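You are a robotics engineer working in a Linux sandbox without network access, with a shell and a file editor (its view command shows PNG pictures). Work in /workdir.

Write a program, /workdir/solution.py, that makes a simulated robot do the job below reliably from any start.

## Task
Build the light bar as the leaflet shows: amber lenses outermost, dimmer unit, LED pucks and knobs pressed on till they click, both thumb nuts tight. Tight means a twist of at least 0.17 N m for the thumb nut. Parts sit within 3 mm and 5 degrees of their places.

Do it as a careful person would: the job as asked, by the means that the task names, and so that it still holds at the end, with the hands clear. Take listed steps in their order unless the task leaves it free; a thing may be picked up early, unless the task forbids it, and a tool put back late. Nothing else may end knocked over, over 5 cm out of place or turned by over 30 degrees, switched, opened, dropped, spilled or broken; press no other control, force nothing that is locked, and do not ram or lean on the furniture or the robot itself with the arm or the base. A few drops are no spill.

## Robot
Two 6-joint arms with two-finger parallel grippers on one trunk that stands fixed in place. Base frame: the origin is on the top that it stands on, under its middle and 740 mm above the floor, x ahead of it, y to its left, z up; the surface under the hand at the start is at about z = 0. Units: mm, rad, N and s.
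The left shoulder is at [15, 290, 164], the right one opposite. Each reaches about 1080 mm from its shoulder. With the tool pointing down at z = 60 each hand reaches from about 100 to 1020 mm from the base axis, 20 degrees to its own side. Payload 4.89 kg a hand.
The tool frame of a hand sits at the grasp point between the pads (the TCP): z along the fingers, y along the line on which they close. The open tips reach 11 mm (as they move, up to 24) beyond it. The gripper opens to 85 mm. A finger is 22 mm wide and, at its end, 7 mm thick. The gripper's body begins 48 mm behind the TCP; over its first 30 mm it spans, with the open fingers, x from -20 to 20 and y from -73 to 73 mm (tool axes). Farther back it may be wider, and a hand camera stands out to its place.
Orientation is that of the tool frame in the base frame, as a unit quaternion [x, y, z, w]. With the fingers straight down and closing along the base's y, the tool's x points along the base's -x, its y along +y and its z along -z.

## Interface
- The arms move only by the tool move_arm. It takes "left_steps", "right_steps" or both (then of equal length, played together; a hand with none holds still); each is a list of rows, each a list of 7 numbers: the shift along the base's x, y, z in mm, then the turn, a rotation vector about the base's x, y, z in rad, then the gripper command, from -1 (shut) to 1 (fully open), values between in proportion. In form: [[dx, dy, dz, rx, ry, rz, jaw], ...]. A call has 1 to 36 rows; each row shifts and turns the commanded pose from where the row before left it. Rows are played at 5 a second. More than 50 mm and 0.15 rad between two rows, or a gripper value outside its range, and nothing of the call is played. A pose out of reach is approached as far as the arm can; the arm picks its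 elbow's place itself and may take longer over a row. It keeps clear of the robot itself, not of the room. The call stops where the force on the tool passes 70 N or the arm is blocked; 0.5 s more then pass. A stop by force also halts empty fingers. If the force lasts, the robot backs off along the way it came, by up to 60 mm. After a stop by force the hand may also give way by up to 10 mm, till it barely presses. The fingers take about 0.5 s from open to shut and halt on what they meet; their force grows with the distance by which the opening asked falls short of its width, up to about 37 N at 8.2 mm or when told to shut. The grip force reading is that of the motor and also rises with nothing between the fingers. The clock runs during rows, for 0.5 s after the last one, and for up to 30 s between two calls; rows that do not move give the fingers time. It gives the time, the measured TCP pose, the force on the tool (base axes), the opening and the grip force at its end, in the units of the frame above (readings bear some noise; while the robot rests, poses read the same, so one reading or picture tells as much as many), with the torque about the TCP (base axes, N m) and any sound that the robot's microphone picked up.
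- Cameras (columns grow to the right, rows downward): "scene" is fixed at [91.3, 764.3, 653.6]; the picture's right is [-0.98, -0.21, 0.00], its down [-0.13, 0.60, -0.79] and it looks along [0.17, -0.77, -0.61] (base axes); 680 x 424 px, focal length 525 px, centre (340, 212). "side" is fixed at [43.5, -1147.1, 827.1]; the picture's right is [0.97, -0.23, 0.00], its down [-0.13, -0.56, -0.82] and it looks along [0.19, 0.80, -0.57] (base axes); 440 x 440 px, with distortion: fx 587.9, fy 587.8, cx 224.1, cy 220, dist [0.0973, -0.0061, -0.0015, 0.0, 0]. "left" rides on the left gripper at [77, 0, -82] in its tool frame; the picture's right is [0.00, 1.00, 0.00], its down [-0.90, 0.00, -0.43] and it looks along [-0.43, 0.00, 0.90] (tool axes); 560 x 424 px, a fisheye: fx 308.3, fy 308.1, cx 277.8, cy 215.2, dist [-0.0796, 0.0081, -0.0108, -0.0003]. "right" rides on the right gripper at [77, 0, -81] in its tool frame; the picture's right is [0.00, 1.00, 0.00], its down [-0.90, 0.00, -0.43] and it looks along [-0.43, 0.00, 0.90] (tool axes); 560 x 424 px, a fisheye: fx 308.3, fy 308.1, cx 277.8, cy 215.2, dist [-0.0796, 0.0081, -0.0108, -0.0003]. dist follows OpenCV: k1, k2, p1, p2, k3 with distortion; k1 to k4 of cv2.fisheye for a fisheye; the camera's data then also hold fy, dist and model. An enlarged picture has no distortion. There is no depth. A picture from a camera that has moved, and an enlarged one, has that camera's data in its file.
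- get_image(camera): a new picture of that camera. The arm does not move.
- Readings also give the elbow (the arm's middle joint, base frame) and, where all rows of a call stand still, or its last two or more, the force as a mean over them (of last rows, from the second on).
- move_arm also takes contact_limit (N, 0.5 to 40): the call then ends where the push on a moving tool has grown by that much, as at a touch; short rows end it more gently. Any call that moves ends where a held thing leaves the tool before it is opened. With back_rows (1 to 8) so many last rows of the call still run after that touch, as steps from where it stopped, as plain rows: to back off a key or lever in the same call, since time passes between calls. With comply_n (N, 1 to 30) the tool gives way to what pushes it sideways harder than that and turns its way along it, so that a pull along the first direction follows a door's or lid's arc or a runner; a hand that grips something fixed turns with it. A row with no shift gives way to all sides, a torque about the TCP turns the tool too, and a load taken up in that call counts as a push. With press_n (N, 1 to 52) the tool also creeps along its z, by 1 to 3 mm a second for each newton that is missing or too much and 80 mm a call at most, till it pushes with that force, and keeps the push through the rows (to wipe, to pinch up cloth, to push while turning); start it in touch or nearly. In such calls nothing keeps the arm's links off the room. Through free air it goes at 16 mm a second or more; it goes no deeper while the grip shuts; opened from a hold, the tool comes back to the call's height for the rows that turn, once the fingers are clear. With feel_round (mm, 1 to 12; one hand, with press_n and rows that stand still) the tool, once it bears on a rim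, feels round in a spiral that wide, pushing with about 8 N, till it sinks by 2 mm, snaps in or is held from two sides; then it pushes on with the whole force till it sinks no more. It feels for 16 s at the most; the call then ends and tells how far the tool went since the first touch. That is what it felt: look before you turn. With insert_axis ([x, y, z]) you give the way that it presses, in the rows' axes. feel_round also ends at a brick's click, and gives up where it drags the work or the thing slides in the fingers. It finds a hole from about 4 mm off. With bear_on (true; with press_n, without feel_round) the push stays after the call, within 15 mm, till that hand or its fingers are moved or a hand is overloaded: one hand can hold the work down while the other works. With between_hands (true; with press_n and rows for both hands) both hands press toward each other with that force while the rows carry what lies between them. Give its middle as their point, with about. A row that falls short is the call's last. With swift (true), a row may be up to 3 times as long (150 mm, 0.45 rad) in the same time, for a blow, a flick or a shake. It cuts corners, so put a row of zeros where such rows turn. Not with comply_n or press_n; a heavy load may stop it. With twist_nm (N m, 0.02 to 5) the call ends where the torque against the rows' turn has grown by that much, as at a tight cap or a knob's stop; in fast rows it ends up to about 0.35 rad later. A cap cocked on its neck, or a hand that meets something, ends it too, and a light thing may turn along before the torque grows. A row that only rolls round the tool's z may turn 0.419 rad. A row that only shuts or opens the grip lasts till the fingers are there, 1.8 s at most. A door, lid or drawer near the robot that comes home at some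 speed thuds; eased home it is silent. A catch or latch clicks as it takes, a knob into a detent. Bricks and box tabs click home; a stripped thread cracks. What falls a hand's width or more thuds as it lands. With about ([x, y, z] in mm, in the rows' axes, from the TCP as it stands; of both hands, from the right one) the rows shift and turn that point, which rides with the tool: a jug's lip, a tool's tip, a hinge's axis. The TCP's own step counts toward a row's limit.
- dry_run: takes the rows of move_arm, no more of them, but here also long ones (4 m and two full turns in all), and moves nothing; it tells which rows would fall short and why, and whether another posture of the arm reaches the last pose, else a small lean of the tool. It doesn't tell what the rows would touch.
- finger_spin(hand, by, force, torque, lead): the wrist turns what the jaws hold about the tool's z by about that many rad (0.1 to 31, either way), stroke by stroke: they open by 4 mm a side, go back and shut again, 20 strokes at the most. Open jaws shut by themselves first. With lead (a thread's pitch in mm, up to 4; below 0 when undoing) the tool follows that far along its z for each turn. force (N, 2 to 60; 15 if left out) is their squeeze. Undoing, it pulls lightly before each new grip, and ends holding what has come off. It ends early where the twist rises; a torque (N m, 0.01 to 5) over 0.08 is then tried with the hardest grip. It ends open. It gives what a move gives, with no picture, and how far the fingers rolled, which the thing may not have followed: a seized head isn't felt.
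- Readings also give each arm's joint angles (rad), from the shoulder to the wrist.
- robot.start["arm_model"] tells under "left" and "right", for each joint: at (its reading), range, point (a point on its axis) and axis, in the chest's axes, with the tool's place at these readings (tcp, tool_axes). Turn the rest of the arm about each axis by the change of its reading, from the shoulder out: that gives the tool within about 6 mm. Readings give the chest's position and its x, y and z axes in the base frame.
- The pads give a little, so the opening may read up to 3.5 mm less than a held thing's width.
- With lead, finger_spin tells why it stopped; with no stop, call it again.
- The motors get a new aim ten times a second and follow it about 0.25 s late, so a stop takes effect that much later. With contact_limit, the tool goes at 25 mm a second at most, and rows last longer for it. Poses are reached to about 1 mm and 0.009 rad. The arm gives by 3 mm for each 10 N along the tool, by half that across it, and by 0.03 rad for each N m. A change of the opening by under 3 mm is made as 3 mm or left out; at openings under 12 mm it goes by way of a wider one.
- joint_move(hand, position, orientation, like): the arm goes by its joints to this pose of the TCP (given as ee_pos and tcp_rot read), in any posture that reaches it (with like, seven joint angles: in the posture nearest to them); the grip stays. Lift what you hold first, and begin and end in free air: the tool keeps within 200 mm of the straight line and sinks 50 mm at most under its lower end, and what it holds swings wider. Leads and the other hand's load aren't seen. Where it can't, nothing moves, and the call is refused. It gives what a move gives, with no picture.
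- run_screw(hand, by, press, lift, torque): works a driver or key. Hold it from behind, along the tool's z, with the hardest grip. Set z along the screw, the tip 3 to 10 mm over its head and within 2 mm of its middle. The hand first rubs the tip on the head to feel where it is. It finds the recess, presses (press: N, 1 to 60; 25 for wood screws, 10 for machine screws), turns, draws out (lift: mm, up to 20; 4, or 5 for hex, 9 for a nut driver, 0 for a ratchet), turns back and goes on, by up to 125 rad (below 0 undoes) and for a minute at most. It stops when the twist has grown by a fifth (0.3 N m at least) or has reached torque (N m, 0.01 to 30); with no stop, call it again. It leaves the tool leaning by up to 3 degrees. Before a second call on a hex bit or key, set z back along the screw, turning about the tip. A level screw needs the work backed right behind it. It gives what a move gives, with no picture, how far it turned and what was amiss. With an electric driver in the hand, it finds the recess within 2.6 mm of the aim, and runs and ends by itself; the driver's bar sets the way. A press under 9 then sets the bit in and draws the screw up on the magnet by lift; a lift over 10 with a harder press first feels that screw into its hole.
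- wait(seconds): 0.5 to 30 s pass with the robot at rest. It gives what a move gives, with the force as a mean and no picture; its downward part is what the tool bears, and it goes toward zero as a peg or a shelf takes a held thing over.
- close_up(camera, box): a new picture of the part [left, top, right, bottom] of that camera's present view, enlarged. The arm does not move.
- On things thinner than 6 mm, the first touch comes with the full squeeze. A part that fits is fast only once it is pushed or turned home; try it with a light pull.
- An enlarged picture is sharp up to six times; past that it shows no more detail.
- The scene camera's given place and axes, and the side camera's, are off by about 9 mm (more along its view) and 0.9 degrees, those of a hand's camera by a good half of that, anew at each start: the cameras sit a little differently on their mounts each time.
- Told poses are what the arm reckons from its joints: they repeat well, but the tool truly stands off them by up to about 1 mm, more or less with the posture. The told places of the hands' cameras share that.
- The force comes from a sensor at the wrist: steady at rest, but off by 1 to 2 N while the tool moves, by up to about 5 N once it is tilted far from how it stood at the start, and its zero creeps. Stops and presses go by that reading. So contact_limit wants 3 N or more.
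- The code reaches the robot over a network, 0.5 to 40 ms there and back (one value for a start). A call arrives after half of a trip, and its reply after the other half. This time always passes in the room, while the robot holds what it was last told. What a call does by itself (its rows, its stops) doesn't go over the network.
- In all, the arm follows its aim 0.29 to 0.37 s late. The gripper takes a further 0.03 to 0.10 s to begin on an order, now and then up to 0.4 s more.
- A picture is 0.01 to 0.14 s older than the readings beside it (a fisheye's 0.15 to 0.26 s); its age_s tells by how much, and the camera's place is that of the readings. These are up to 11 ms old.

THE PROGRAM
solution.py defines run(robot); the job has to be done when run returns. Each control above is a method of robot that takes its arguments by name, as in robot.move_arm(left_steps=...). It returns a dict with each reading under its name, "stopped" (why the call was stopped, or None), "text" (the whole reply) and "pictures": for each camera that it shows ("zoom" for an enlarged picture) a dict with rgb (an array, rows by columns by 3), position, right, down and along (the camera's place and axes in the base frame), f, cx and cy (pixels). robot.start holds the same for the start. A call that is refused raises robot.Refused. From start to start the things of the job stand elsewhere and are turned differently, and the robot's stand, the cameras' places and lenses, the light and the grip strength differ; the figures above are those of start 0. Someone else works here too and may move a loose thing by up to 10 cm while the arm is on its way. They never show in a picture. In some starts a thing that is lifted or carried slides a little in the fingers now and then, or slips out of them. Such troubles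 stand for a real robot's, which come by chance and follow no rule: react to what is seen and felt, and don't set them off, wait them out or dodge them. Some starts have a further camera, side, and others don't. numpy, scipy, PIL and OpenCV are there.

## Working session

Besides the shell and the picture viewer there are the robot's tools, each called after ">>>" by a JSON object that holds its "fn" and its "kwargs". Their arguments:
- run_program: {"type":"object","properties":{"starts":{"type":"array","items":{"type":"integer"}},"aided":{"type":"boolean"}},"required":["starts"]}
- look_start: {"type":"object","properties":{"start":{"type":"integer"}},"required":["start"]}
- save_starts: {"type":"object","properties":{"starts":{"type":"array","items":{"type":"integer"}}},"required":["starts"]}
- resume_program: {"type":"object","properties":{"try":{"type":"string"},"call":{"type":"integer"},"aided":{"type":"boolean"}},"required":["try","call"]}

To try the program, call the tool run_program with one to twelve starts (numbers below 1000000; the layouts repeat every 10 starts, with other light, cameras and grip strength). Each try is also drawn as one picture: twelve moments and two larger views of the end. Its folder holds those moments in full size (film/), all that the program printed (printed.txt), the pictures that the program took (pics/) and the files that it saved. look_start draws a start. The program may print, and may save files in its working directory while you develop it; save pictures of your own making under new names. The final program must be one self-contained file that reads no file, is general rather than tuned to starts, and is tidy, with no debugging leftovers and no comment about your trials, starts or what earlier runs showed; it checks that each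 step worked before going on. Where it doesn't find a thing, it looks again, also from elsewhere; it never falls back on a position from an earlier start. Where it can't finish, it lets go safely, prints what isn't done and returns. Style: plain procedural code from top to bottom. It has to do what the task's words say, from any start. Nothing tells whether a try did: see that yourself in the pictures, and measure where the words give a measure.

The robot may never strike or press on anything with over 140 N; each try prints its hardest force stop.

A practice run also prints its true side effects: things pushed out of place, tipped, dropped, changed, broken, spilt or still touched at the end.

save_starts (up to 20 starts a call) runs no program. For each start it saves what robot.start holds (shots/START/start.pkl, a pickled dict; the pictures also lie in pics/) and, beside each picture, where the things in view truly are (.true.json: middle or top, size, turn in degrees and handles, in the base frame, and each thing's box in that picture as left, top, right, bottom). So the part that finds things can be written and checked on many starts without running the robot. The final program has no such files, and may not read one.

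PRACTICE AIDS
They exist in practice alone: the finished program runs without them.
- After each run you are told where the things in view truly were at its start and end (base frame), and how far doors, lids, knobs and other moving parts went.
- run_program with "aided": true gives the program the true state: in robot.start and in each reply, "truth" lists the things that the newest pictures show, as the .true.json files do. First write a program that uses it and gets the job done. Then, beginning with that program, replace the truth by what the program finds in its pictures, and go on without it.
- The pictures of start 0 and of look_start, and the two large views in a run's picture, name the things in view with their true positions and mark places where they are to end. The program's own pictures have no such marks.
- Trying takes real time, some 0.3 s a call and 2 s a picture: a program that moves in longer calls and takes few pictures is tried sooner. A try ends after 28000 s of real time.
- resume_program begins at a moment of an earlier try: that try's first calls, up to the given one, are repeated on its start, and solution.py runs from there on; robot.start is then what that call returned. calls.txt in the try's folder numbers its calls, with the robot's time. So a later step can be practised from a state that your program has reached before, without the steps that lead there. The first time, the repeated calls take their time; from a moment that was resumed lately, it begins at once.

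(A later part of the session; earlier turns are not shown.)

View /workdir/v/a.png

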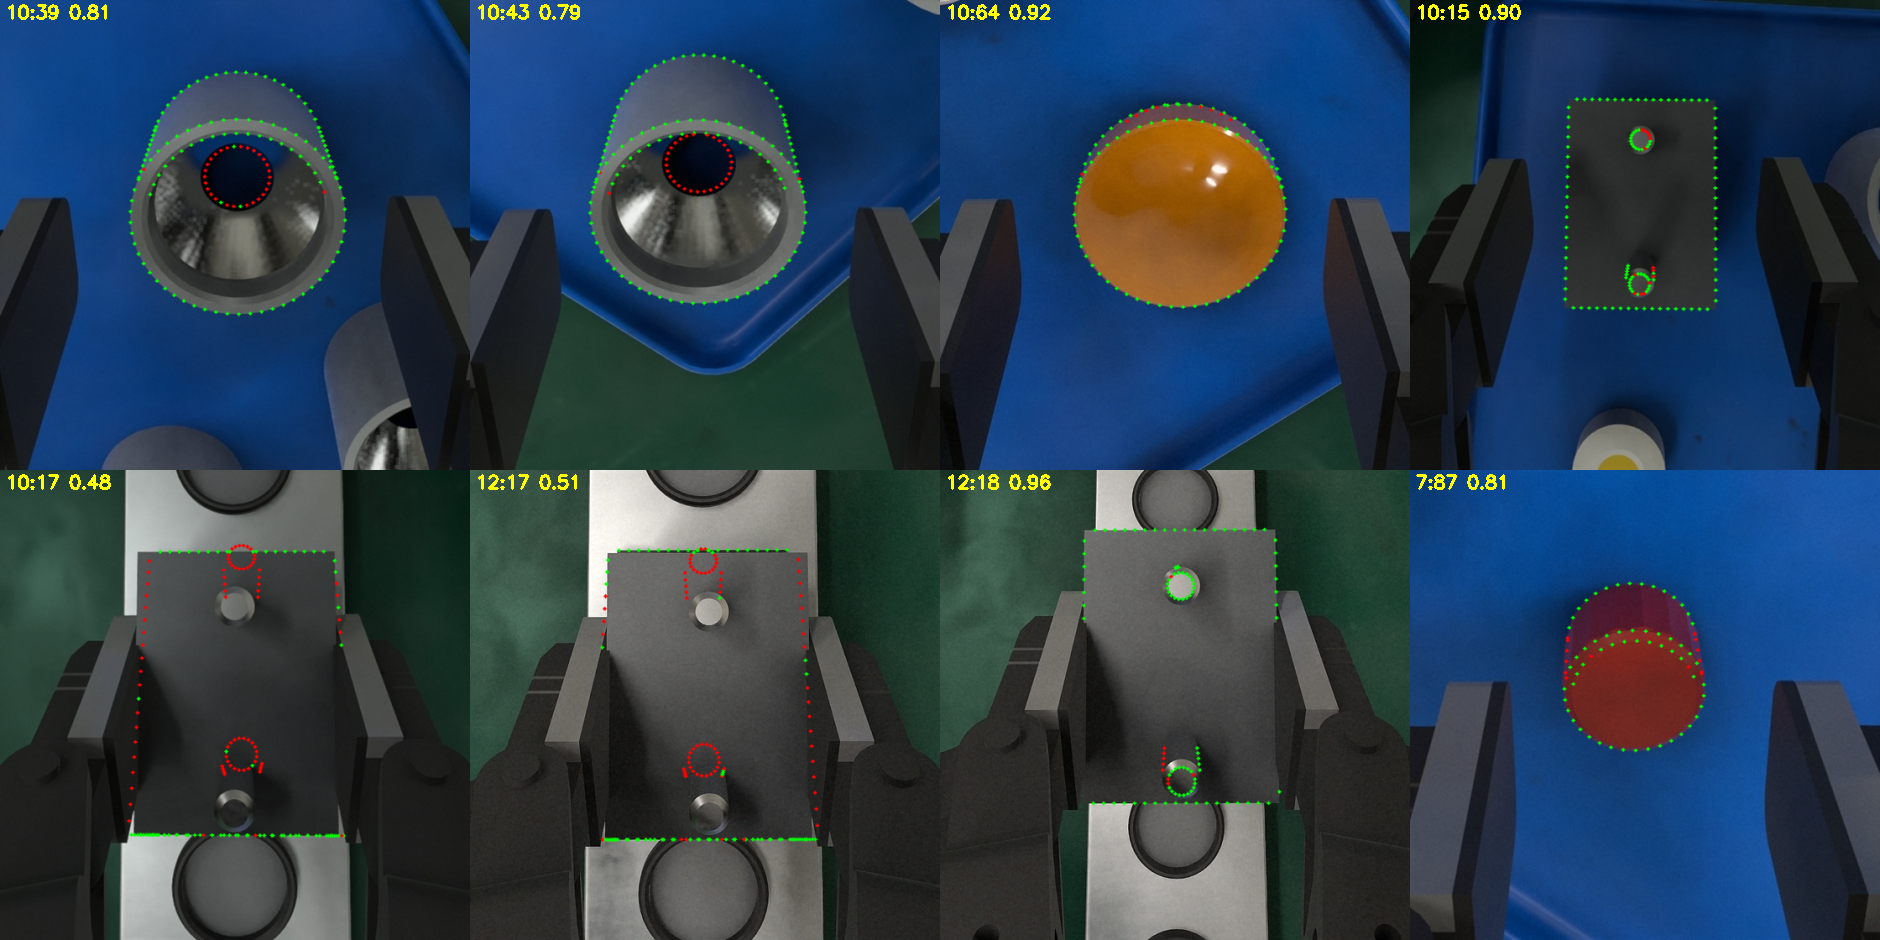

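```bash
cd /workdir && ls && cat p1_shapes.py
```

```text
__pycache__
build.sh
cal0.pkl
dev.py
explib.py
main.py
meas.py
mont.py
old
p1_shapes.py
p2_vision.py
p3_motion.py
p4_task.py
pics
plot.py
runs
shots
show.py
solution.py
start0
summ.py
t1.py
t10.py
t11.py
t2.py
t3.py
t4.py
t5.py
t6.py
t7.py
t8.py
t9.py
tlib.py
trace.txt
v
x1.py
x2.py
"""Builds the light bar.

Things are found and measured by fitting their edges in the hand cameras'
pictures. Each step is checked by touch, sound and sight before the next one.
Lengths are in mm, angles in rad, poses are 4 x 4 matrices.
"""
from types import SimpleNamespace as Record

import cv2
import numpy as np
from numpy.linalg import inv, norm
from scipy.optimize import least_squares
from scipy.spatial.transform import Rotation

HANDS = ("left", "right")
DEGREE = np.pi / 180
CARRY_HEIGHT = 95.0
OPEN = 85.0
TRAY_FLOOR = 4.4
TRAY_RIM = 13.0
NUT_TORQUE = 0.25
UP = np.array([0.0, 0.0, 1.0])


# ---------------------------------------------------------------- frames

def frame(place=(0, 0, 0), turn=(0, 0, 0)):
    pose = np.eye(4)
    pose[:3, :3] = cv2.Rodrigues(np.array(turn, float))[0]
    pose[:3, 3] = place
    return pose


def apply(pose, points):
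    return np.asarray(points) @ pose[:3, :3].T + pose[:3, 3]


def raised(pose, by):
    return frame((0, 0, by)) @ pose


def turn_of(pose):
    return Rotation.from_matrix(pose[:3, :3]).as_rotvec()


def yaw_of(pose):
    return np.arctan2(-pose[0, 1], pose[1, 1])


def tilt_of(pose):
    return np.arccos(np.clip(pose[2, 2], -1, 1))


def wrapped(angle, period=2 * np.pi):
    return (angle + period / 2) % period - period / 2


def change_between(start, end):
    """The shift and the turn, in base axes, that lead from one pose to another."""
    return np.r_[end[:3, 3] - start[:3, 3], turn_of(end @ inv(start))]


def upright(place, yaw=0.0):
    return frame(place, (0, 0, yaw))


def heading(yaw):
    return np.array([np.cos(yaw), np.sin(yaw), 0.0])


def pointing_down(place, yaw, lean=0.0):
    """A tool pose that leans about the line on which the fingers close."""
    return upright(place, yaw) @ frame(turn=(0, np.pi + lean, 0))


# ---------------------------------------------------------------- shapes
# An edge row holds a point, the outward direction, the direction in which the edge runs,
# whether it gets lighter or darker outward (0 for either), and the side from which it
# shows: the least and the most cosine between outward and the way to the camera.

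ANY, NEAR, FAR, GRAZING = (-1, 1), (0, 1), (-1, 0), (-0.065, 0.065)
LIGHTER, DARKER = 1, -1
# A tint is the least and the most red and blue, as shares of green.
RED = ((1.8, 0.0), (99.0, 2.5))
AMBER = ((1.12, 0.0), (2.5, 0.8))
BRASS = ((0.9, 0.0), (1.7, 0.72))
GREY = ((0.72, 0.66), (1.25, 1.45))
BLUE = ((0.0, 1.4), (0.7, 99.0))


def circle(radius, z, x=0.0, side=ANY, shade=0):
    count = int(16 + 2 * radius)
    angles = (np.arange(count) + 0.5) * 2 * np.pi / count
    return [(x + radius * c, radius * s, z, c, s, 0, -s, c, 0, shade, *side)
            for c, s in zip(np.cos(angles), np.sin(angles))]


def rectangle(a, b, z, side=ANY, shade=0):
    rows = []
    for sign in (1, -1):
        rows += [(x, sign * b, z, 0, sign, 0, 1, 0, 0, shade, *side)
                 for x in np.linspace(2 - a, a - 2, int(12 + a / 3))]
        rows += [(sign * a, y, z, sign, 0, 0, 0, 1, 0, shade, *side)
                 for y in np.linspace(2 - b, b - 2, int(12 + b / 3))]
    return rows


def line(x, y, bottom, top, angle, side=ANY):
    return [(x, y, z, *heading(angle), 0, 0, 1, 0, *side) for z in np.arange(bottom + 2, top - 1, 3)]


def wall(radius, bottom, top, x=0.0):
    """Lines all round a cylinder, of which a view shows the two that form its outline."""
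    return [row for angle in np.arange(0, 360, 7.5) * DEGREE
            for row in line(x + radius * np.cos(angle), radius * np.sin(angle), bottom, top, angle, GRAZING)]


def block(a, b, bottom, top, x=0.0, y=0.0):
    """A solid box of half sizes a and b; with b <= 0, a cylinder of radius a and bore -b."""
    return frame((x, y, (bottom + top) / 2)), (a, b, (top - bottom) / 2)


def shape(edges, solids, face, tips=0.0, tint=GREY, is_round=True, hollow=None):
    """face: height of the top face; tips: how far down the fingertips go to take it."""
    edges = np.array(edges, float)
    return Record(edges=edges, solids=solids, face=face, tips=tips, tint=tint, is_round=is_round,
                  body=hollow or solids, radius=norm(edges[:, :2], axis=1).max())


PLATE = 24.0
STUD_TOP = 79.0
SHAFT_TOP = 80.0
RINGS = (104.0, 56.0, -56.0, -104.0)
STUDS = (141.0, -141.0)
SHAFTS = (15.0, -15.0)


def heat_sink():
    rows = rectangle(155.6, 29.75, PLATE, ANY, DARKER)
    rows += rectangle(28.5, 21.5, PLATE, NEAR, LIGHTER) + rectangle(28.5, 21.5, PLATE + 5, FAR, LIGHTER)
    rows += rectangle(25.5, 18.5, PLATE, FAR, DARKER) + rectangle(25.5, 18.5, PLATE + 4, NEAR, DARKER)
    for x in RINGS:
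        rows += circle(15.9, PLATE, x, NEAR, LIGHTER) + circle(15.9, PLATE + 3, x, FAR, LIGHTER)
    studs = [block(3, 0, PLATE, STUD_TOP, x) for x in STUDS]
    return shape(rows, [block(156, 30, 0, PLATE)] + studs, PLATE, is_round=False)


def dimmer_unit():
    rows = rectangle(25, 18, 38) + rectangle(25, 18, 0.4)
    for x, y in ((25, 18), (25, -18), (-25, 18), (-25, -18)):
        rows += line(x, y, 0, 38, np.arctan2(y, x))
    for x in SHAFTS:
        rows += circle(2.1, 56, x) + wall(3, 38, 55, x)
    shafts = [block(3, 0, 38, 56, x) for x in SHAFTS]
    return shape(rows, [block(25, 18, 0, 38)] + shafts, 38, 14, is_round=False)


def reflector_cup():
    rows = circle(20, 34.5) + circle(17, 33.5, side=NEAR) + circle(20, 0) + circle(17, 1, side=NEAR)
    rows += wall(20, 0, 34.5) + circle(7, 13)
    return shape(rows, [block(20, 0, 0, 34.5)], 34.5, 10,
                 hollow=[block(20, -17, 0, 34.5), block(20, -7, 11, 15)])


def lens(tint):
    rows = circle(19, 13.4) + circle(19, 6) + wall(19, 6, 13.4) + circle(16.5, 0)
    return shape(rows, [block(19, 0, 6, 13.4), block(16.5, 0, 0, 6), block(11, 0, 13.4, 17.5)], 13.4, 7, tint)


def spacer_sleeve():
    rows = wall(7, 0, 43)
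    for z in (0, 43):
        rows += circle(7, z) + circle(3.53, z, shade=LIGHTER)
    return shape(rows, [block(7, 0, 0, 43)], 43, 24)


def cover():
    rows = rectangle(154, 28, 46)
    for places, radius in ((RINGS, 15.6), (SHAFTS, 4.6), (STUDS, 3.6)):
        for x in places:
            rows += circle(radius, 46, x)
    return shape(rows, [block(154, 28, 0, 46)], 46, 18, is_round=False)


def thumb_nut():
    rows = circle(12, 13) + circle(12.1, 4.3) + wall(12, 4.3, 13) + circle(7, 0)
    rows += circle(3.35, 13, shade=LIGHTER) + circle(3.35, 0, shade=LIGHTER)
    return shape(rows, [block(12, 0, 4.3, 13), block(7, 0, 0, 4.3)], 13, 3, BRASS)


SHAPES = {
    "heat sink": heat_sink(),
    "peg": shape(circle(2.1, 0) + circle(3.05, -1), [block(3, 0, -9, 0)], 0),
    "dimmer unit": dimmer_unit(),
    "LED puck": shape(circle(13, 10.5) + circle(13, 0.8) + wall(13, 0, 10.5) + circle(6, 12.6),
                      [block(13, 0, 0, 10.5), block(7, 0, 10.5, 12.6)], 10.5, 3),
    "reflector cup": reflector_cup(),
    "amber lens": lens(AMBER),
    "opal lens": lens(GREY),
    "spacer sleeve": spacer_sleeve(),
    "cover": cover(),
    "thumb nut": thumb_nut(),
    "knob": shape(circle(9, 14.1) + circle(8, 15, side=NEAR) + circle(9, 0.15) + wall(9, 0, 14)
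                  + circle(3.2, 0, shade=LIGHTER), [block(9, 0, 0, 15)], 14.5, 3, RED),
}
POST = [block(55, 0, 0, 100), block(105, 40, 0, 135)]


def thing(kind, pose):
    return Record(kind=kind, pose=pose)


def shifted(things, shift):
    return [thing(one.kind, shift @ one.pose) for one in things]


def without(things, one):
    return [other for other in things if other is not one]


def solids_of(things):
    return [(one.pose @ pose, size) for one in things for pose, size in SHAPES[one.kind].solids]


def middle_of(one):
    """The middle of a thing's main solid."""
    return solids_of([one])[0][0][:3, 3]


def extent(one, direction):
    """How far a thing reaches in a direction, from the origin."""
    reaches = []
    for pose, (a, b, half_height) in solids_of([one]):
        x, y, z = np.abs(direction @ pose[:3, :3])
        sideways = a * x + b * y if b else a * np.hypot(x, y)
        reaches.append(direction @ pose[:3, 3] + sideways + half_height * z)
    return max(reaches)


def rest_shift(one, place):
    """The shift that brings a thing to rest on a place."""
    return frame(place - np.array([*middle_of(one)[:2], -extent(one, -UP)]))


def tip_reach(width):
    """How far the fingertips reach beyond the TCP at an opening."""
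    return 24 - 13 * ((width - 14) / 71) ** 2


def gripper_solids(tool, width):
    """The wrist, the gripper's body, the camera and, as the last six, the fingers."""
    tip = tip_reach(width)
    parts = [block(45, 45, -290, -160), block(38, 38, -160, -78), block(20, 73, -80, -48),
             block(17, 22, -120, -84, x=81), block(14, 30, -122, -82, x=-42)]
    for sign in (1, -1):
        parts += [block(11, 3.5, tip - 38, tip, y=sign * (width / 2 + 3.5)),
                  block(11, 6.5, tip - 38, tip - 7, y=sign * (width / 2 + 6.5)),
                  block(18, 15, -50, tip - 38, y=sign * (width / 2 + 15))]
    return [(tool @ pose, size) for pose, size in parts]


def points_on(solids):
    """Points spread through box solids, their corners among them."""
    points = []
    for pose, size in solids:
        axes = [np.linspace(-half, half, min(2 + int(half / 3.5), 10)) for half in size]
        points.append(apply(pose, np.stack(np.meshgrid(*axes), -1).reshape(-1, 3)))
    return np.vstack(points)


def gap(points, solids):
    """The distance from each point to the nearest solid, below zero inside one."""
    nearest = np.full(len(points), 1000.0)
    for pose, (a, b, half_height) in solids:
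        x, y, z = np.abs(pose[:3, :3].T @ (points - pose[:3, 3]).T)
        if b > 0:
            sideways = np.maximum(x - a, y - b)
        else:
            radius = np.sqrt(x * x + y * y)
            sideways = np.maximum(radius - a, -b - radius) if b else radius - a
        nearest = np.minimum(nearest, np.maximum(sideways, z - half_height))
    return nearest
```

```bash
cd /workdir && cat p2_vision.py
```

```text
# ---------------------------------------------------------------- measuring in a picture
# A spread tells how far a pose may be off: along, then about, three axes.

STANDING = np.array([10, 10, 0.7, 0.004, 0.004, 0.1])
UNSURE = np.array([10, 10, 10, 0.02, 0.02, 0.1])
ASKEW = np.array([3, 3, 3, 0.1, 0.1, 0.1])
ANYHOW = np.array([4, 4, 4, 0.2, 0.2, 0.2])
LOOSE_FIT = np.array([1, 1, 0.01, 0.001, 0.001, 0.001])
GRIPPED = np.array([3, 1, 3, 0.005, 0.1, 0.005])


def project(view, points):
    local = (points - view.camera[:3, 3]) @ view.camera[:3, :3]
    return local[:, :2] / np.maximum(local[:, 2:], 1) * view.f + view.centre


def in_picture(view, points):
    pixels = project(view, points)
    return ((pixels > 5) & (pixels < np.array(view.image.shape[1::-1]) - 6)).all(axis=1)


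def pixels_per_mm(view, point):
    return view.f / norm(point - view.camera[:3, 3])


def sample(image, pixels):
    pixels = pixels.astype(np.float32)
    return cv2.remap(image, pixels[..., 0], pixels[..., 1], cv2.INTER_CUBIC,
                     borderMode=cv2.BORDER_REPLICATE)


def unhidden(view, points, solids, margin=0.8):
    rays = view.camera[:3, 3] - points
    lengths = norm(rays, axis=1, keepdims=True)
    steps = np.minimum(np.arange(2.5, lengths.max(initial=5), 3)[:, None, None], lengths - 30) / lengths
    gaps = gap((points + steps * rays).reshape(-1, 3), solids)
    return gaps.reshape(len(steps), len(points)).min(axis=0) > margin


def shown_edges(view, one):
    """The edges that a thing turns toward the camera: point, outward, tangent, shade."""
    model = SHAPES[one.kind]
    edges = model.edges
    rays = apply(inv(one.pose), view.camera[:3, 3])[:2] - edges[:, :2]
    facing = (rays * edges[:, 3:5]).sum(axis=1) / (norm(rays, axis=1) + 1e-6)
    edges = edges[(facing >= edges[:, 10]) & (facing <= edges[:, 11])]
    turn = one.pose[:3, :3].T
    edges = np.c_[apply(one.pose, edges[:, :3]), edges[:, 3:6] @ turn, edges[:, 6:9] @ turn, edges[:, 9]]
    return edges[unhidden(view, edges[:, :3], [(one.pose @ pose, size) for pose, size in model.body], -0.1)]


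def visible_edges(view, group, others):
    """The edges of a group of things that nothing hides in the view."""
    rows = []
    for one in group:
        edges = shown_edges(view, one)
        edges = edges[in_picture(view, edges[:, :3])]
        rows.append(edges[unhidden(view, edges[:, :3], view.gripper + solids_of(without(group + others, one)))])
    return np.vstack(rows)


def match_edges(view, edges, shift, reach):
    """Looks across each edge, by up to reach pixels, for the step in colour that makes it."""
    pixels, outer, ahead = (project(view, apply(shift, edges[:, :3] + 0.01 * offset))
                            for offset in (0, edges[:, 3:6], edges[:, 6:9]))
    along = (ahead - pixels) / norm(ahead - pixels, axis=1, keepdims=True)
    across = along[:, ::-1] * (1, -1)
    across *= np.where((across * (outer - pixels)).sum(axis=1, keepdims=True) < 0, -1, 1)
    offsets = np.arange(-reach - 1, reach + 1.01, 0.5)
    line = pixels[:, None] + across[:, None] * offsets[:, None]
    profile = np.mean([sample(view.image, line + k * along[:, None]) for k in (-2, -1, 0, 1, 2)], axis=0)
    step = profile[:, 2:] - profile[:, :-2]
    strength = np.where(edges[:, 9:] * step.sum(axis=2) >= 0, norm(step, axis=2), 0)
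    before, here, after = strength[:, :-2], strength[:, 1:-1], strength[:, 2:]
    offsets = offsets[2:-2]
    peaks = (here > before) & (here >= after) & (here > view.noise)
    score = peaks * np.sqrt(here) * np.exp(-(offsets / reach) ** 2)
    rows = np.flatnonzero(peaks.any(axis=1))
    best = score[rows].argmax(axis=1)
    a, b, c = before[rows, best], here[rows, best], after[rows, best]
    offset = offsets[best] + 0.25 * (a - c) / (a - 2 * b + c)
    return Record(points=edges[rows, :3], across=across[rows],
                  pixels=pixels[rows] + across[rows] * offset[:, None])


def misfit(view, match, shift):
    pixels = project(view, apply(shift, match.points))
    return ((pixels - match.pixels) * match.across).sum(axis=1)


def softened(errors):
    """Errors scaled so that stray ones count for little."""
    return np.sign(errors) * np.sqrt(np.log1p(errors ** 2))


def nudge(axes, amounts):
    """The shift of the whole space that moves a frame by amounts along and about its own axes."""
    return axes @ frame(amounts[:3], amounts[3:]) @ inv(axes)


def fit(view, group, others, axes, spread, slack):
    """Shifts a group of things as one, from up to slack mm off, onto its edges in the view.

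    The support is the share of its edges that are found there, the score their
    number less the number of those that are not.
    """
    edges = visible_edges(view, group, others)
    if len(edges) < 16:
        return Record(shift=np.eye(4), pose=group[0].pose, support=0.0, score=0)
    if SHAPES[group[0].kind].is_round:
        spread = spread * (1, 1, 1, 1, 1, 0)
    scale = pixels_per_mm(view, edges[:, :3].mean(axis=0))
    finest = max(2.0, 0.4 * scale)
    amounts = np.zeros(6)
    for reach in np.geomspace(max(slack * scale, finest), finest, 4):
        match = match_edges(view, edges, nudge(axes, amounts * spread), reach)
        amounts = least_squares(
            lambda x: np.r_[softened(misfit(view, match, nudge(axes, x * spread)) * 5 / reach), x],
            amounts, method="lm", max_nfev=80).x
    shift = nudge(axes, amounts * spread)
    found = (np.abs(misfit(view, match, shift)) < 0.45 * finest).sum()
    return Record(shift=shift, pose=shift @ group[0].pose, support=found / len(edges), score=2 * found - len(edges))


def edge_field(view, plane, cell, span):
    """The view laid flat on a plane, as the doubled direction of its edges in each cell."""
    ticks = np.arange(-span, span + 1) * cell
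    points = apply(plane, np.stack(np.meshgrid(ticks, ticks, [0]), -1).reshape(-1, 3))
    smooth = cv2.GaussianBlur(view.image, (0, 0), 0.3 * cell * pixels_per_mm(view, plane[:3, 3]))
    flat = sample(smooth, project(view, points).reshape(len(ticks), len(ticks), 2))
    gx, gy = (cv2.Sobel(cv2.GaussianBlur(flat, (0, 0), 0.8), -1, 1 - k, k) / 8 for k in (0, 1))
    field = np.dstack([(gx * gx - gy * gy).sum(axis=2), (2 * gx * gy).sum(axis=2)])
    field /= (gx * gx + gy * gy).sum(axis=2, keepdims=True) + view.noise ** 2
    return field * in_picture(view, points).reshape(len(ticks), len(ticks), 1)


def candidates(view, one, reach, swing, count):
    """Likely level shifts of a thing, within reach and swing, by the run of its edges."""
    model = SHAPES[one.kind]
    plane = frame((*middle_of(one)[:2], apply(one.pose, [(0, 0, 0), model.face * UP])[:, 2].max()))
    edges = shown_edges(view, one)
    edges = edges[np.abs(edges[:, 2] - plane[2, 3]) < max(4.5, 500 / reach)]
    eye = view.camera[:3, 3] - plane[:3, 3]
    rays = np.array([edges[:, :3], edges[:, :3] + 0.01 * edges[:, 6:9]]) - view.camera[:3, 3]
    points, ahead = eye - rays * eye[2] / rays[..., 2:]
    directions = np.arctan2((ahead - points)[:, 1], (ahead - points)[:, 0]) + np.pi / 2
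    radius = norm(points, axis=1).max(initial=1)
    cell = max(0.4, reach / 220, radius / 80, 0.9 / pixels_per_mm(view, plane[:3, 3]))
    span, rim = int(reach / cell), int(radius / cell) + 2
    field = edge_field(view, plane, cell, span + rim)
    turns = int(0 if model.is_round and abs(one.pose[2, 2]) > 0.99 else swing * radius / (2.5 * cell))
    best = np.zeros((2 * span + 1, 2 * span + 1), np.float32)
    best_yaw = np.zeros_like(best)
    for yaw in np.arange(-turns, turns + 1) * swing / max(turns, 1):
        template = np.zeros((2 * rim + 1, 2 * rim + 1, 2), np.float32)
        columns, rows = np.rint(apply(upright((0, 0, 0), yaw), points)[:, :2] / cell + rim).astype(int).T
        doubled = 2 * (directions + yaw)
        np.add.at(template, (rows, columns), np.c_[np.cos(doubled), np.sin(doubled)] / max(len(edges), 1))
        score = cv2.matchTemplate(field, template, cv2.TM_CCORR)
        best_yaw[score > best] = yaw
        best = np.maximum(best, score)
    shifts = []
    while len(shifts) < count and best.max() > 0.15:
        row, column = np.unravel_index(best.argmax(), best.shape)
        place = ((column - span) * cell, (row - span) * cell, 0)
        shifts.append(plane @ upright(place, best_yaw[row, column]) @ inv(plane))
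        cv2.circle(best, (int(column), int(row)), int(6 / cell), 0, -1)
    return shifts, cell


def tinted(colours, tint):
    shares = (colours[..., ::2] + 1) / (colours[..., 1:2] + 1)
    return ((shares > tint[0]) & (shares < tint[1])).all(axis=-1)


def has_tint(view, one):
    points, middle = shown_edges(view, one)[:, :3], middle_of(one)
    points = np.vstack([middle + share * (points - middle) for share in (0.6, 0.85)])
    points = points[in_picture(view, points) & unhidden(view, points, view.gripper)]
    return len(points) > 0 and tinted(sample(view.image, project(view, points)[None]), SHAPES[one.kind].tint).mean() > 0.3


def locate(view, group, others, reach, swing, spread=STANDING, count=2, axes=None):
    """Where the view shows a group of things, sought by the first of them; the best fit first."""
    lead = group[0]
    axes = solids_of([lead])[0][0] if axes is None else axes
    shifts, cell = candidates(view, lead, reach, swing, count)
    found = []
    for shift in shifts:
        moved = shifted(group, shift)
        if SHAPES[lead.kind].radius > 100 or has_tint(view, moved[0]):
            result = fit(view, moved, others, shift @ axes, spread, 2 * cell + 0.4 * spread[2])
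            if result.support > 0.6:
                found.append(result)
    return sorted(found, key=lambda result: -result.score)


def attitudes(kind):
    """Ways in which a part may have come to rest."""
    tips = [(0, 0, 0), (0, 90, 0), (90, 0, 0)]
    if SHAPES[kind].is_round:
        tips = [(0, tilt, 0) for tilt in (0, 180, 90, 30, 150)]
    return [upright((0, 0, 0), yaw * DEGREE) @ frame(turn=np.array(tip) * DEGREE) for tip in tips
            for yaw in range(0, 1 if tip[1] in (0, 180) and SHAPES[kind].is_round else 360, 30)]


def identify(view, kind, place, others, reach):
    """Fits a part that rests in any way within reach of a place; the best fit first."""
    found = []
    for attitude in attitudes(kind):
        guess = thing(kind, attitude)
        found += locate(view, shifted([guess], rest_shift(guess, place)), others, reach, 0.27, ANYHOW, 1)
    return sorted(found, key=lambda result: -result.score)


def patches(views, tint, known):
    """Flat solids round the areas of the table that have a tint and that no known solid explains."""
    cell = 2.0
    xs, ys = np.arange(-40, 640, cell), np.arange(-720, 720, cell)
    points = np.stack(np.meshgrid(xs, ys, [TRAY_RIM]), -1).reshape(-1, 3)
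    marked = np.zeros((len(ys), len(xs)), np.uint8)
    for view in views:
        mask = tinted(view.image, tint).astype(np.uint8)
        for pose, (a, b, half_height) in known + view.gripper[-6:]:
            corners = project(view, points_on([(pose, (a + 3, (b or a) + 3, half_height + 1))]))
            cv2.fillConvexPoly(mask, cv2.convexHull(corners.astype(np.int32)), 0)
        pixels = project(view, points).astype(np.float32).reshape(*marked.shape, 2)
        marked |= cv2.remap(mask, pixels, None, cv2.INTER_NEAREST)
    marked = cv2.morphologyEx(marked, cv2.MORPH_OPEN, np.ones((3, 3), np.uint8))
    found = []
    for outline in cv2.findContours(marked, cv2.RETR_EXTERNAL, cv2.CHAIN_APPROX_SIMPLE)[0]:
        middle, sides, angle = cv2.minAreaRect(outline)
        yaw = wrapped(angle * DEGREE, np.pi / 2)
        a, b = np.array(sides if abs(np.sin(angle * DEGREE - yaw)) < 0.5 else sides[::-1]) * cell / 2
        place = (*(np.array(middle) * cell + (xs[0], ys[0])), TRAY_RIM / 2)
        found.append((upright(place, yaw), (a, b, TRAY_RIM / 2)))
    return found


def walls_of(trays):
    walls = []
    for pose, (a, b, height) in trays:
        for sign in (1, -1):
            walls += [(pose @ frame((sign * (a - 4), 0, 0)), (4, b, height)),
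                      (pose @ frame((0, sign * (b - 4), 0)), (a, 4, height))]
    return walls
```

```bash
cd /workdir && cat p3_motion.py
```

```text
# ---------------------------------------------------------------- moving

def note(job, reply):
    job.reply = reply
    job.clicked |= "snap" in reply["text"] or "click" in reply["text"]


def tool_pose(job, hand):
    return frame(job.reply[f"{hand}_ee_pos"], Rotation.from_quat(job.reply[f"{hand}_tcp_rot"]).as_rotvec())


def opening(job, hand):
    return job.reply[f"{hand}_gripper_width"]


def is_at(job, hand, goal, tolerance):
    return norm(change_between(tool_pose(job, hand), goal) * (1, 1, 1, 80, 80, 80)) < tolerance


def rows_through(job, hand, poses, step, turn_step):
    start = job.aim[hand] if is_at(job, hand, job.aim[hand], 2) else tool_pose(job, hand)
    rows = []
    for pose in poses:
        change = change_between(start, pose)
        count = int(max(norm(change[:3]) / step, norm(change[3:]) / turn_step)) + 1
        rows += [(change / count).tolist() + [job.jaw[hand]]] * count
        start = pose
    return rows


def play(job, hand, rows, **options):
    """Plays rows; True if nothing stopped them."""
    for first in range(0, len(rows), 36):
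        note(job, job.robot.move_arm(**{f"{hand}_steps": rows[first:first + 36]}, **options))
        if job.reply["stopped"]:
            return False
    return True


def move(job, hand, poses, step=30.0, **options):
    """Moves through poses. The joints go in small steps, so the aim is averaged with the reading."""
    done = play(job, hand, rows_through(job, hand, poses, step, 0.12), **options)
    error = 0.3 * change_between(poses[-1], tool_pose(job, hand))
    job.aim[hand] = frame(turn=error[3:]) @ poses[-1]
    job.aim[hand][:3, 3] = poses[-1][:3, 3] + error[:3]
    return done


def stand_still(job, hand, count, **options):
    return play(job, hand, [[0.0] * 6 + [job.jaw[hand]]] * count, **options)


def set_jaw(job, hand, width):
    """Sets the opening for the moves to come."""
    job.jaw[hand] = float(np.clip(2 * width / OPEN - 1, -1, 1))


def open_to(job, hand, width):
    set_jaw(job, hand, width)
    stand_still(job, hand, 3)
    return opening(job, hand)


def bearing(job, hand, pose):
    """The direction from the arm's foot to a pose."""
    x, y = pose[:2, 3] - job.foot[hand]
    return np.arctan2(y, x)


def arc_to(job, hand, goal):
    """Poses on the way round the arm's foot, with the wrist turning inside its range."""
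    ends = (tool_pose(job, hand), goal)
    polar = np.array([(norm(end[:2, 3] - job.foot[hand]), bearing(job, hand, end), end[2, 3],
                       wrapped(yaw_of(end) - bearing(job, hand, end))) for end in ends])
    swing = polar[1, 1] + polar[1, 3] - polar[0, 1] - polar[0, 3]
    lean = turn_of(upright((0, 0, 0), -swing) @ goal @ inv(ends[0]))
    poses = []
    for share in np.linspace(0, 1, 7)[1:]:
        radius, angle, z, _ = polar[0] + share * (polar[1] - polar[0])
        pose = upright((0, 0, 0), share * swing) @ frame(turn=share * lean) @ ends[0]
        pose[:3, 3] = (*(job.foot[hand] + radius * np.array([np.cos(angle), np.sin(angle)])), z)
        poses.append(pose)
    return poses


def travel(job, hand, goal):
    return move(job, hand, arc_to(job, hand, goal)) and is_at(job, hand, goal, 5)


def can_reach(job, hand, above, goal):
    """Whether the arm gets to a goal by way of a pose above it, with more to spare while empty."""
    inward = upright((0, 0, 0), bearing(job, hand, goal))[:3, 0] * (-2 if job.held else -8)
    poses = arc_to(job, hand, above) + [goal, frame(inward) @ goal, frame(inward) @ above]
    reply = job.robot.dry_run(**{f"{hand}_steps": rows_through(job, hand, poses, 1000, 3)})
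    return "would fall short" not in reply["text"]


def held_things(job):
    if not job.held:
        return []
    return [thing(job.held.kind, tool_pose(job, job.held.hand) @ job.held.grip)]


def still_holds(job):
    """Whether the part is still between the fingers; forgets it if not."""
    if job.held and opening(job, job.held.hand) < 0.5 * SHAPES[job.held.kind].width:
        job.held = None
    return job.held is not None


def rise(job, hand):
    """Lifts the fingertips, and what they hold, above everything on the table."""
    tool = tool_pose(job, hand)
    lowest = tool[2, 3] - 28
    if job.held and job.held.hand == hand:
        lowest = held_things(job)[0].pose[2, 3]
    if lowest < CARRY_HEIGHT - 3:
        move(job, hand, [raised(tool, by) for by in (2, 6, 14, max(CARRY_HEIGHT - lowest, 14))], 20)


def side_of(hand):
    return 1 if hand == "left" else -1


def park(job, hand):
    goal = pointing_down((340, 400 * side_of(hand), 340), 0, 10 * DEGREE)
    if not is_at(job, hand, goal, 10):
        rise(job, hand)
        travel(job, hand, goal)


def make_room(job, hand):
    park(job, HANDS[hand == "left"])


def obstacles(job):
    return POST + walls_of(job.trays) + solids_of(job.bar + job.loose)


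def roomiest(job, hand, options, width, point):
    """Of pairs of a tool pose and a cost, the roomy, cheap and reachable pose for work at a point."""
    solids = [solid for solid in obstacles(job) if 1.5 < gap(point[None], [solid])[0] < 200]
    ranked = []
    for tool, cost in options:
        room = gap(points_on(gripper_solids(tool, width)), solids).min()
        twist = abs(wrapped(yaw_of(tool) - bearing(job, hand, tool) + 0.25 * side_of(hand)))
        if room > 1.5 and twist < 2.6:
            ranked.append((cost + twist + 0.5 * max(0, 8 - room), tool))
    for _, tool in sorted(ranked, key=lambda entry: entry[0])[:12]:
        if can_reach(job, hand, raised(tool, CARRY_HEIGHT - point[2]), tool):
            return tool
    return None


# ---------------------------------------------------------------- looking

def camera_pose(picture):
    axes = np.c_[picture["right"], picture["down"], picture["along"]]
    return frame(picture["position"], Rotation.from_matrix(axes).as_rotvec())


def take_view(job, hand, point, radius):
    """An enlarged picture of what lies within radius of a point."""
    note(job, job.robot.wait(seconds=0.5))
    optics = job.robot.start["pictures"][hand]
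    tool = tool_pose(job, hand)
    x, y, z = apply(inv(tool @ job.camera_in_tool[hand] @ job.mount[hand]), point)
    off_axis = np.arctan2(np.hypot(x, y), z)
    bent = off_axis * (1 + optics["dist"][0] * off_axis ** 2)
    middle = np.array([x, y]) / max(np.hypot(x, y), 1e-6) * bent * optics["f"]
    half = np.clip(optics["f"] * np.arctan(radius / norm((x, y, z))), 47, 170)
    size = np.array(optics["rgb"].shape[1::-1])
    middle = np.clip(middle + (optics["cx"], optics["cy"]), half, size - half)
    box = [int(value) for value in (*(middle - half), *(middle + half))]
    picture = job.robot.close_up(camera=hand, box=box)["pictures"]["zoom"]
    image = cv2.GaussianBlur(picture["rgb"].astype(np.float32), (0, 0), 0.8)
    return Record(image=image, camera=camera_pose(picture) @ job.mount[hand], f=picture["f"],
                  centre=np.array([picture["cx"], picture["cy"]]) - 0.5,
                  noise=1 + 2 * np.median(norm(np.diff(image, axis=1), axis=2)),
                  gripper=gripper_solids(tool, opening(job, hand)))


def view_from(job, hand, point, yaw, lean, distance, radius):
    """Aims the hand's camera at a point and takes a view."""
    camera = pointing_down((0, 0, 0), yaw, lean) @ job.camera_in_tool[hand]
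    travel(job, hand, pointing_down(point - distance * camera[:3, 2] - camera[:3, 3], yaw, lean))
    return take_view(job, hand, point, radius)


def overview(job, hand, x, y):
    """A wide view of the table round a spot."""
    make_room(job, hand)
    rise(job, hand)
    if not job.held:
        set_jaw(job, hand, OPEN)
    travel(job, hand, pointing_down((x + 70, y, 350), 0, 10 * DEGREE))
    return take_view(job, hand, (x, y, 0), 240)


def find_bar(job, hands):
    """Seeks the bar, as far as it is built, in wide views; True if it is found."""
    lead = next((one for one in job.bar if one.kind == "cover"), job.bar[0])
    for x, y in ((290, 60), (290, 230), (290, -230), (400, 0)):
        for hand in hands:
            view = overview(job, hand, x, y * side_of(hand))
            guess = upright((x, y * side_of(hand), 0), yaw_of(lead.pose)) @ inv(job.bar[0].pose)
            group = shifted([lead] + without(job.bar, lead), guess)
            for result in locate(view, group, held_things(job), 260, np.pi / 2, UNSURE):
                pose = upright((*result.pose[:2, 3], lead.pose[2, 3]), yaw_of(result.pose))
                job.bar = shifted(job.bar, pose @ inv(lead.pose))
                return True
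    return False


def calibrate(job, hand):
    """Finds how the camera sits on its mount, from views of the heat sink from several sides."""
    make_room(job, hand)
    sink = job.bar[0]
    sightings = []
    for twist, lean in ((0, 35), (70, 0), (0, 0), (-70, 0), (-70, 30)):
        yaw = bearing(job, hand, sink.pose) - twist * DEGREE * side_of(hand)
        view = view_from(job, hand, apply(sink.pose, (0, 0, PLATE)), yaw, lean * DEGREE, 250, 120)
        for result in locate(view, [sink], [], 30, 0.06, UNSURE)[:1]:
            sightings.append((view.camera, inv(view.camera) @ result.pose))

    def poses(x):
        return sink.pose @ upright(x[:3], x[3] / 100), frame(x[4:7], x[7:] / 100)

    def errors(x):
        pose, mount = poses(x)
        return np.ravel([change_between(pose, camera @ mount @ seen) / np.repeat((0.4, 0.003), 3)
                         for camera, seen in sightings])

    if len(sightings) < 4:
        return False
    spread = (10, 10, 0.5, 10, 6, 6, 6, 0.6, 0.6, 0.6)
    x = least_squares(lambda x: np.r_[errors(x), x / spread], np.zeros(10), loss="soft_l1").x
    if np.median(np.abs(errors(x))) > 2:
        return False
    pose, mount = poses(x)
    job.bar = shifted(job.bar, raised(pose, -pose[2, 3]) @ inv(sink.pose))
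    job.mount[hand] = job.mount[hand] @ mount
    return True


def floor_at(job, place):
    in_tray = gap(np.array([[*place[:2], TRAY_FLOOR]]), job.trays)[0] < 0
    return TRAY_FLOOR if in_tray else 0.0


def survey(job):
    """Lists the trays and the loose parts anew, from wide views of the whole bench."""
    spots = [(hand, y * side_of(hand)) for hand in HANDS for y in (400, 130)]
    views = [overview(job, hand, 300, y) for hand, y in spots]
    job.trays = find_trays(views)
    found = []
    for view, (_, y) in zip(views, spots):
        for kind in sorted({step.kind for step in job.steps}):
            guess = thing(kind, upright((300, y, 0 if kind == "cover" else TRAY_FLOOR), np.pi / 2))
            results = locate(view, [guess], job.bar, 240, np.pi / 2, count=10 if SHAPES[kind].is_round else 2)
            found += [(result.support * result.count, kind, result.pose) for result in results]
    job.loose = []
    for _, kind, pose in sorted(found, key=lambda entry: -entry[0]):
        place = np.array([*pose[:2, 3], floor_at(job, pose[:3, 3])])
        if gap(raised(pose, 5)[None, :3, 3], solids_of(job.bar + job.loose))[0] > 5:
            job.loose.append(thing(kind, upright(place, yaw_of(pose))))


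def look_at_bar(job, hand, point):
    """Measures anew where the bar stands; gives the view, or None if the bar isn't there."""
    view = take_view(job, hand, point, 85)
    bar = shifted(job.bar, frame((0, 0, -job.bar[0].pose[2, 3])))
    others = job.loose + held_things(job)
    for slack in (2.5, 6):
        result = fit(view, bar, others, upright(point), STANDING, slack)
        place = apply(result.shift, point)
        if result.support > 0.52 and abs(place[2] - point[2]) < 3:
            job.bar = shifted(bar, upright(place, yaw_of(result.shift)) @ frame(-point))
            return view
    return None


def look_at_part(job, hand, part):
    """Measures anew where a loose part stands; False if it isn't there."""
    model = SHAPES[part.kind]
    view = take_view(job, hand, apply(part.pose, (0, 0, model.face)), min(model.radius + 20, 110))
    others = without(job.bar + job.loose, part)
    found = locate(view, [part], others, 8, 0.1) or locate(view, [part], others, 8, 0.1, ASKEW)
    if found:
        part.pose = upright(found[0].pose[:3, 3], yaw_of(found[0].pose))
    return bool(found)


def look_at_held(job):
    """Measures anew how the part sits in the fingers; False if it isn't seen there."""
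    held = job.held
    model = SHAPES[held.kind]
    if held.kind == "cover":
        middle, radius = apply(tool_pose(job, held.hand), (60, 0, -5)), 80
    else:
        middle = apply(held_things(job)[0].pose, (0, 0, model.face / 2))
        radius = np.hypot(model.radius, model.face / 2) + 8
    view = take_view(job, held.hand, middle, radius)
    tool, part = tool_pose(job, held.hand), held_things(job)[0]
    pivot = upright((0, 0, model.tips + 7), yaw_of(inv(part.pose) @ tool))
    best = fit(view, [part], job.bar, part.pose @ pivot, GRIPPED, 1.5)
    if best.support < 0.8:
        for tilt in np.array([0, -12, 12, -24, 24]) * DEGREE:
            turned = shifted([part], nudge(part.pose @ pivot, np.array([0, 0, 0, 0, tilt, 0])))
            for result in locate(view, turned, job.bar, 10, 0, GRIPPED, 1, pivot):
                if result.support * result.count > 1.1 * best.support * best.count:
                    best = result
    if best.support > 0.6:
        held.grip = inv(tool) @ best.pose
    return best.support > 0.6
```

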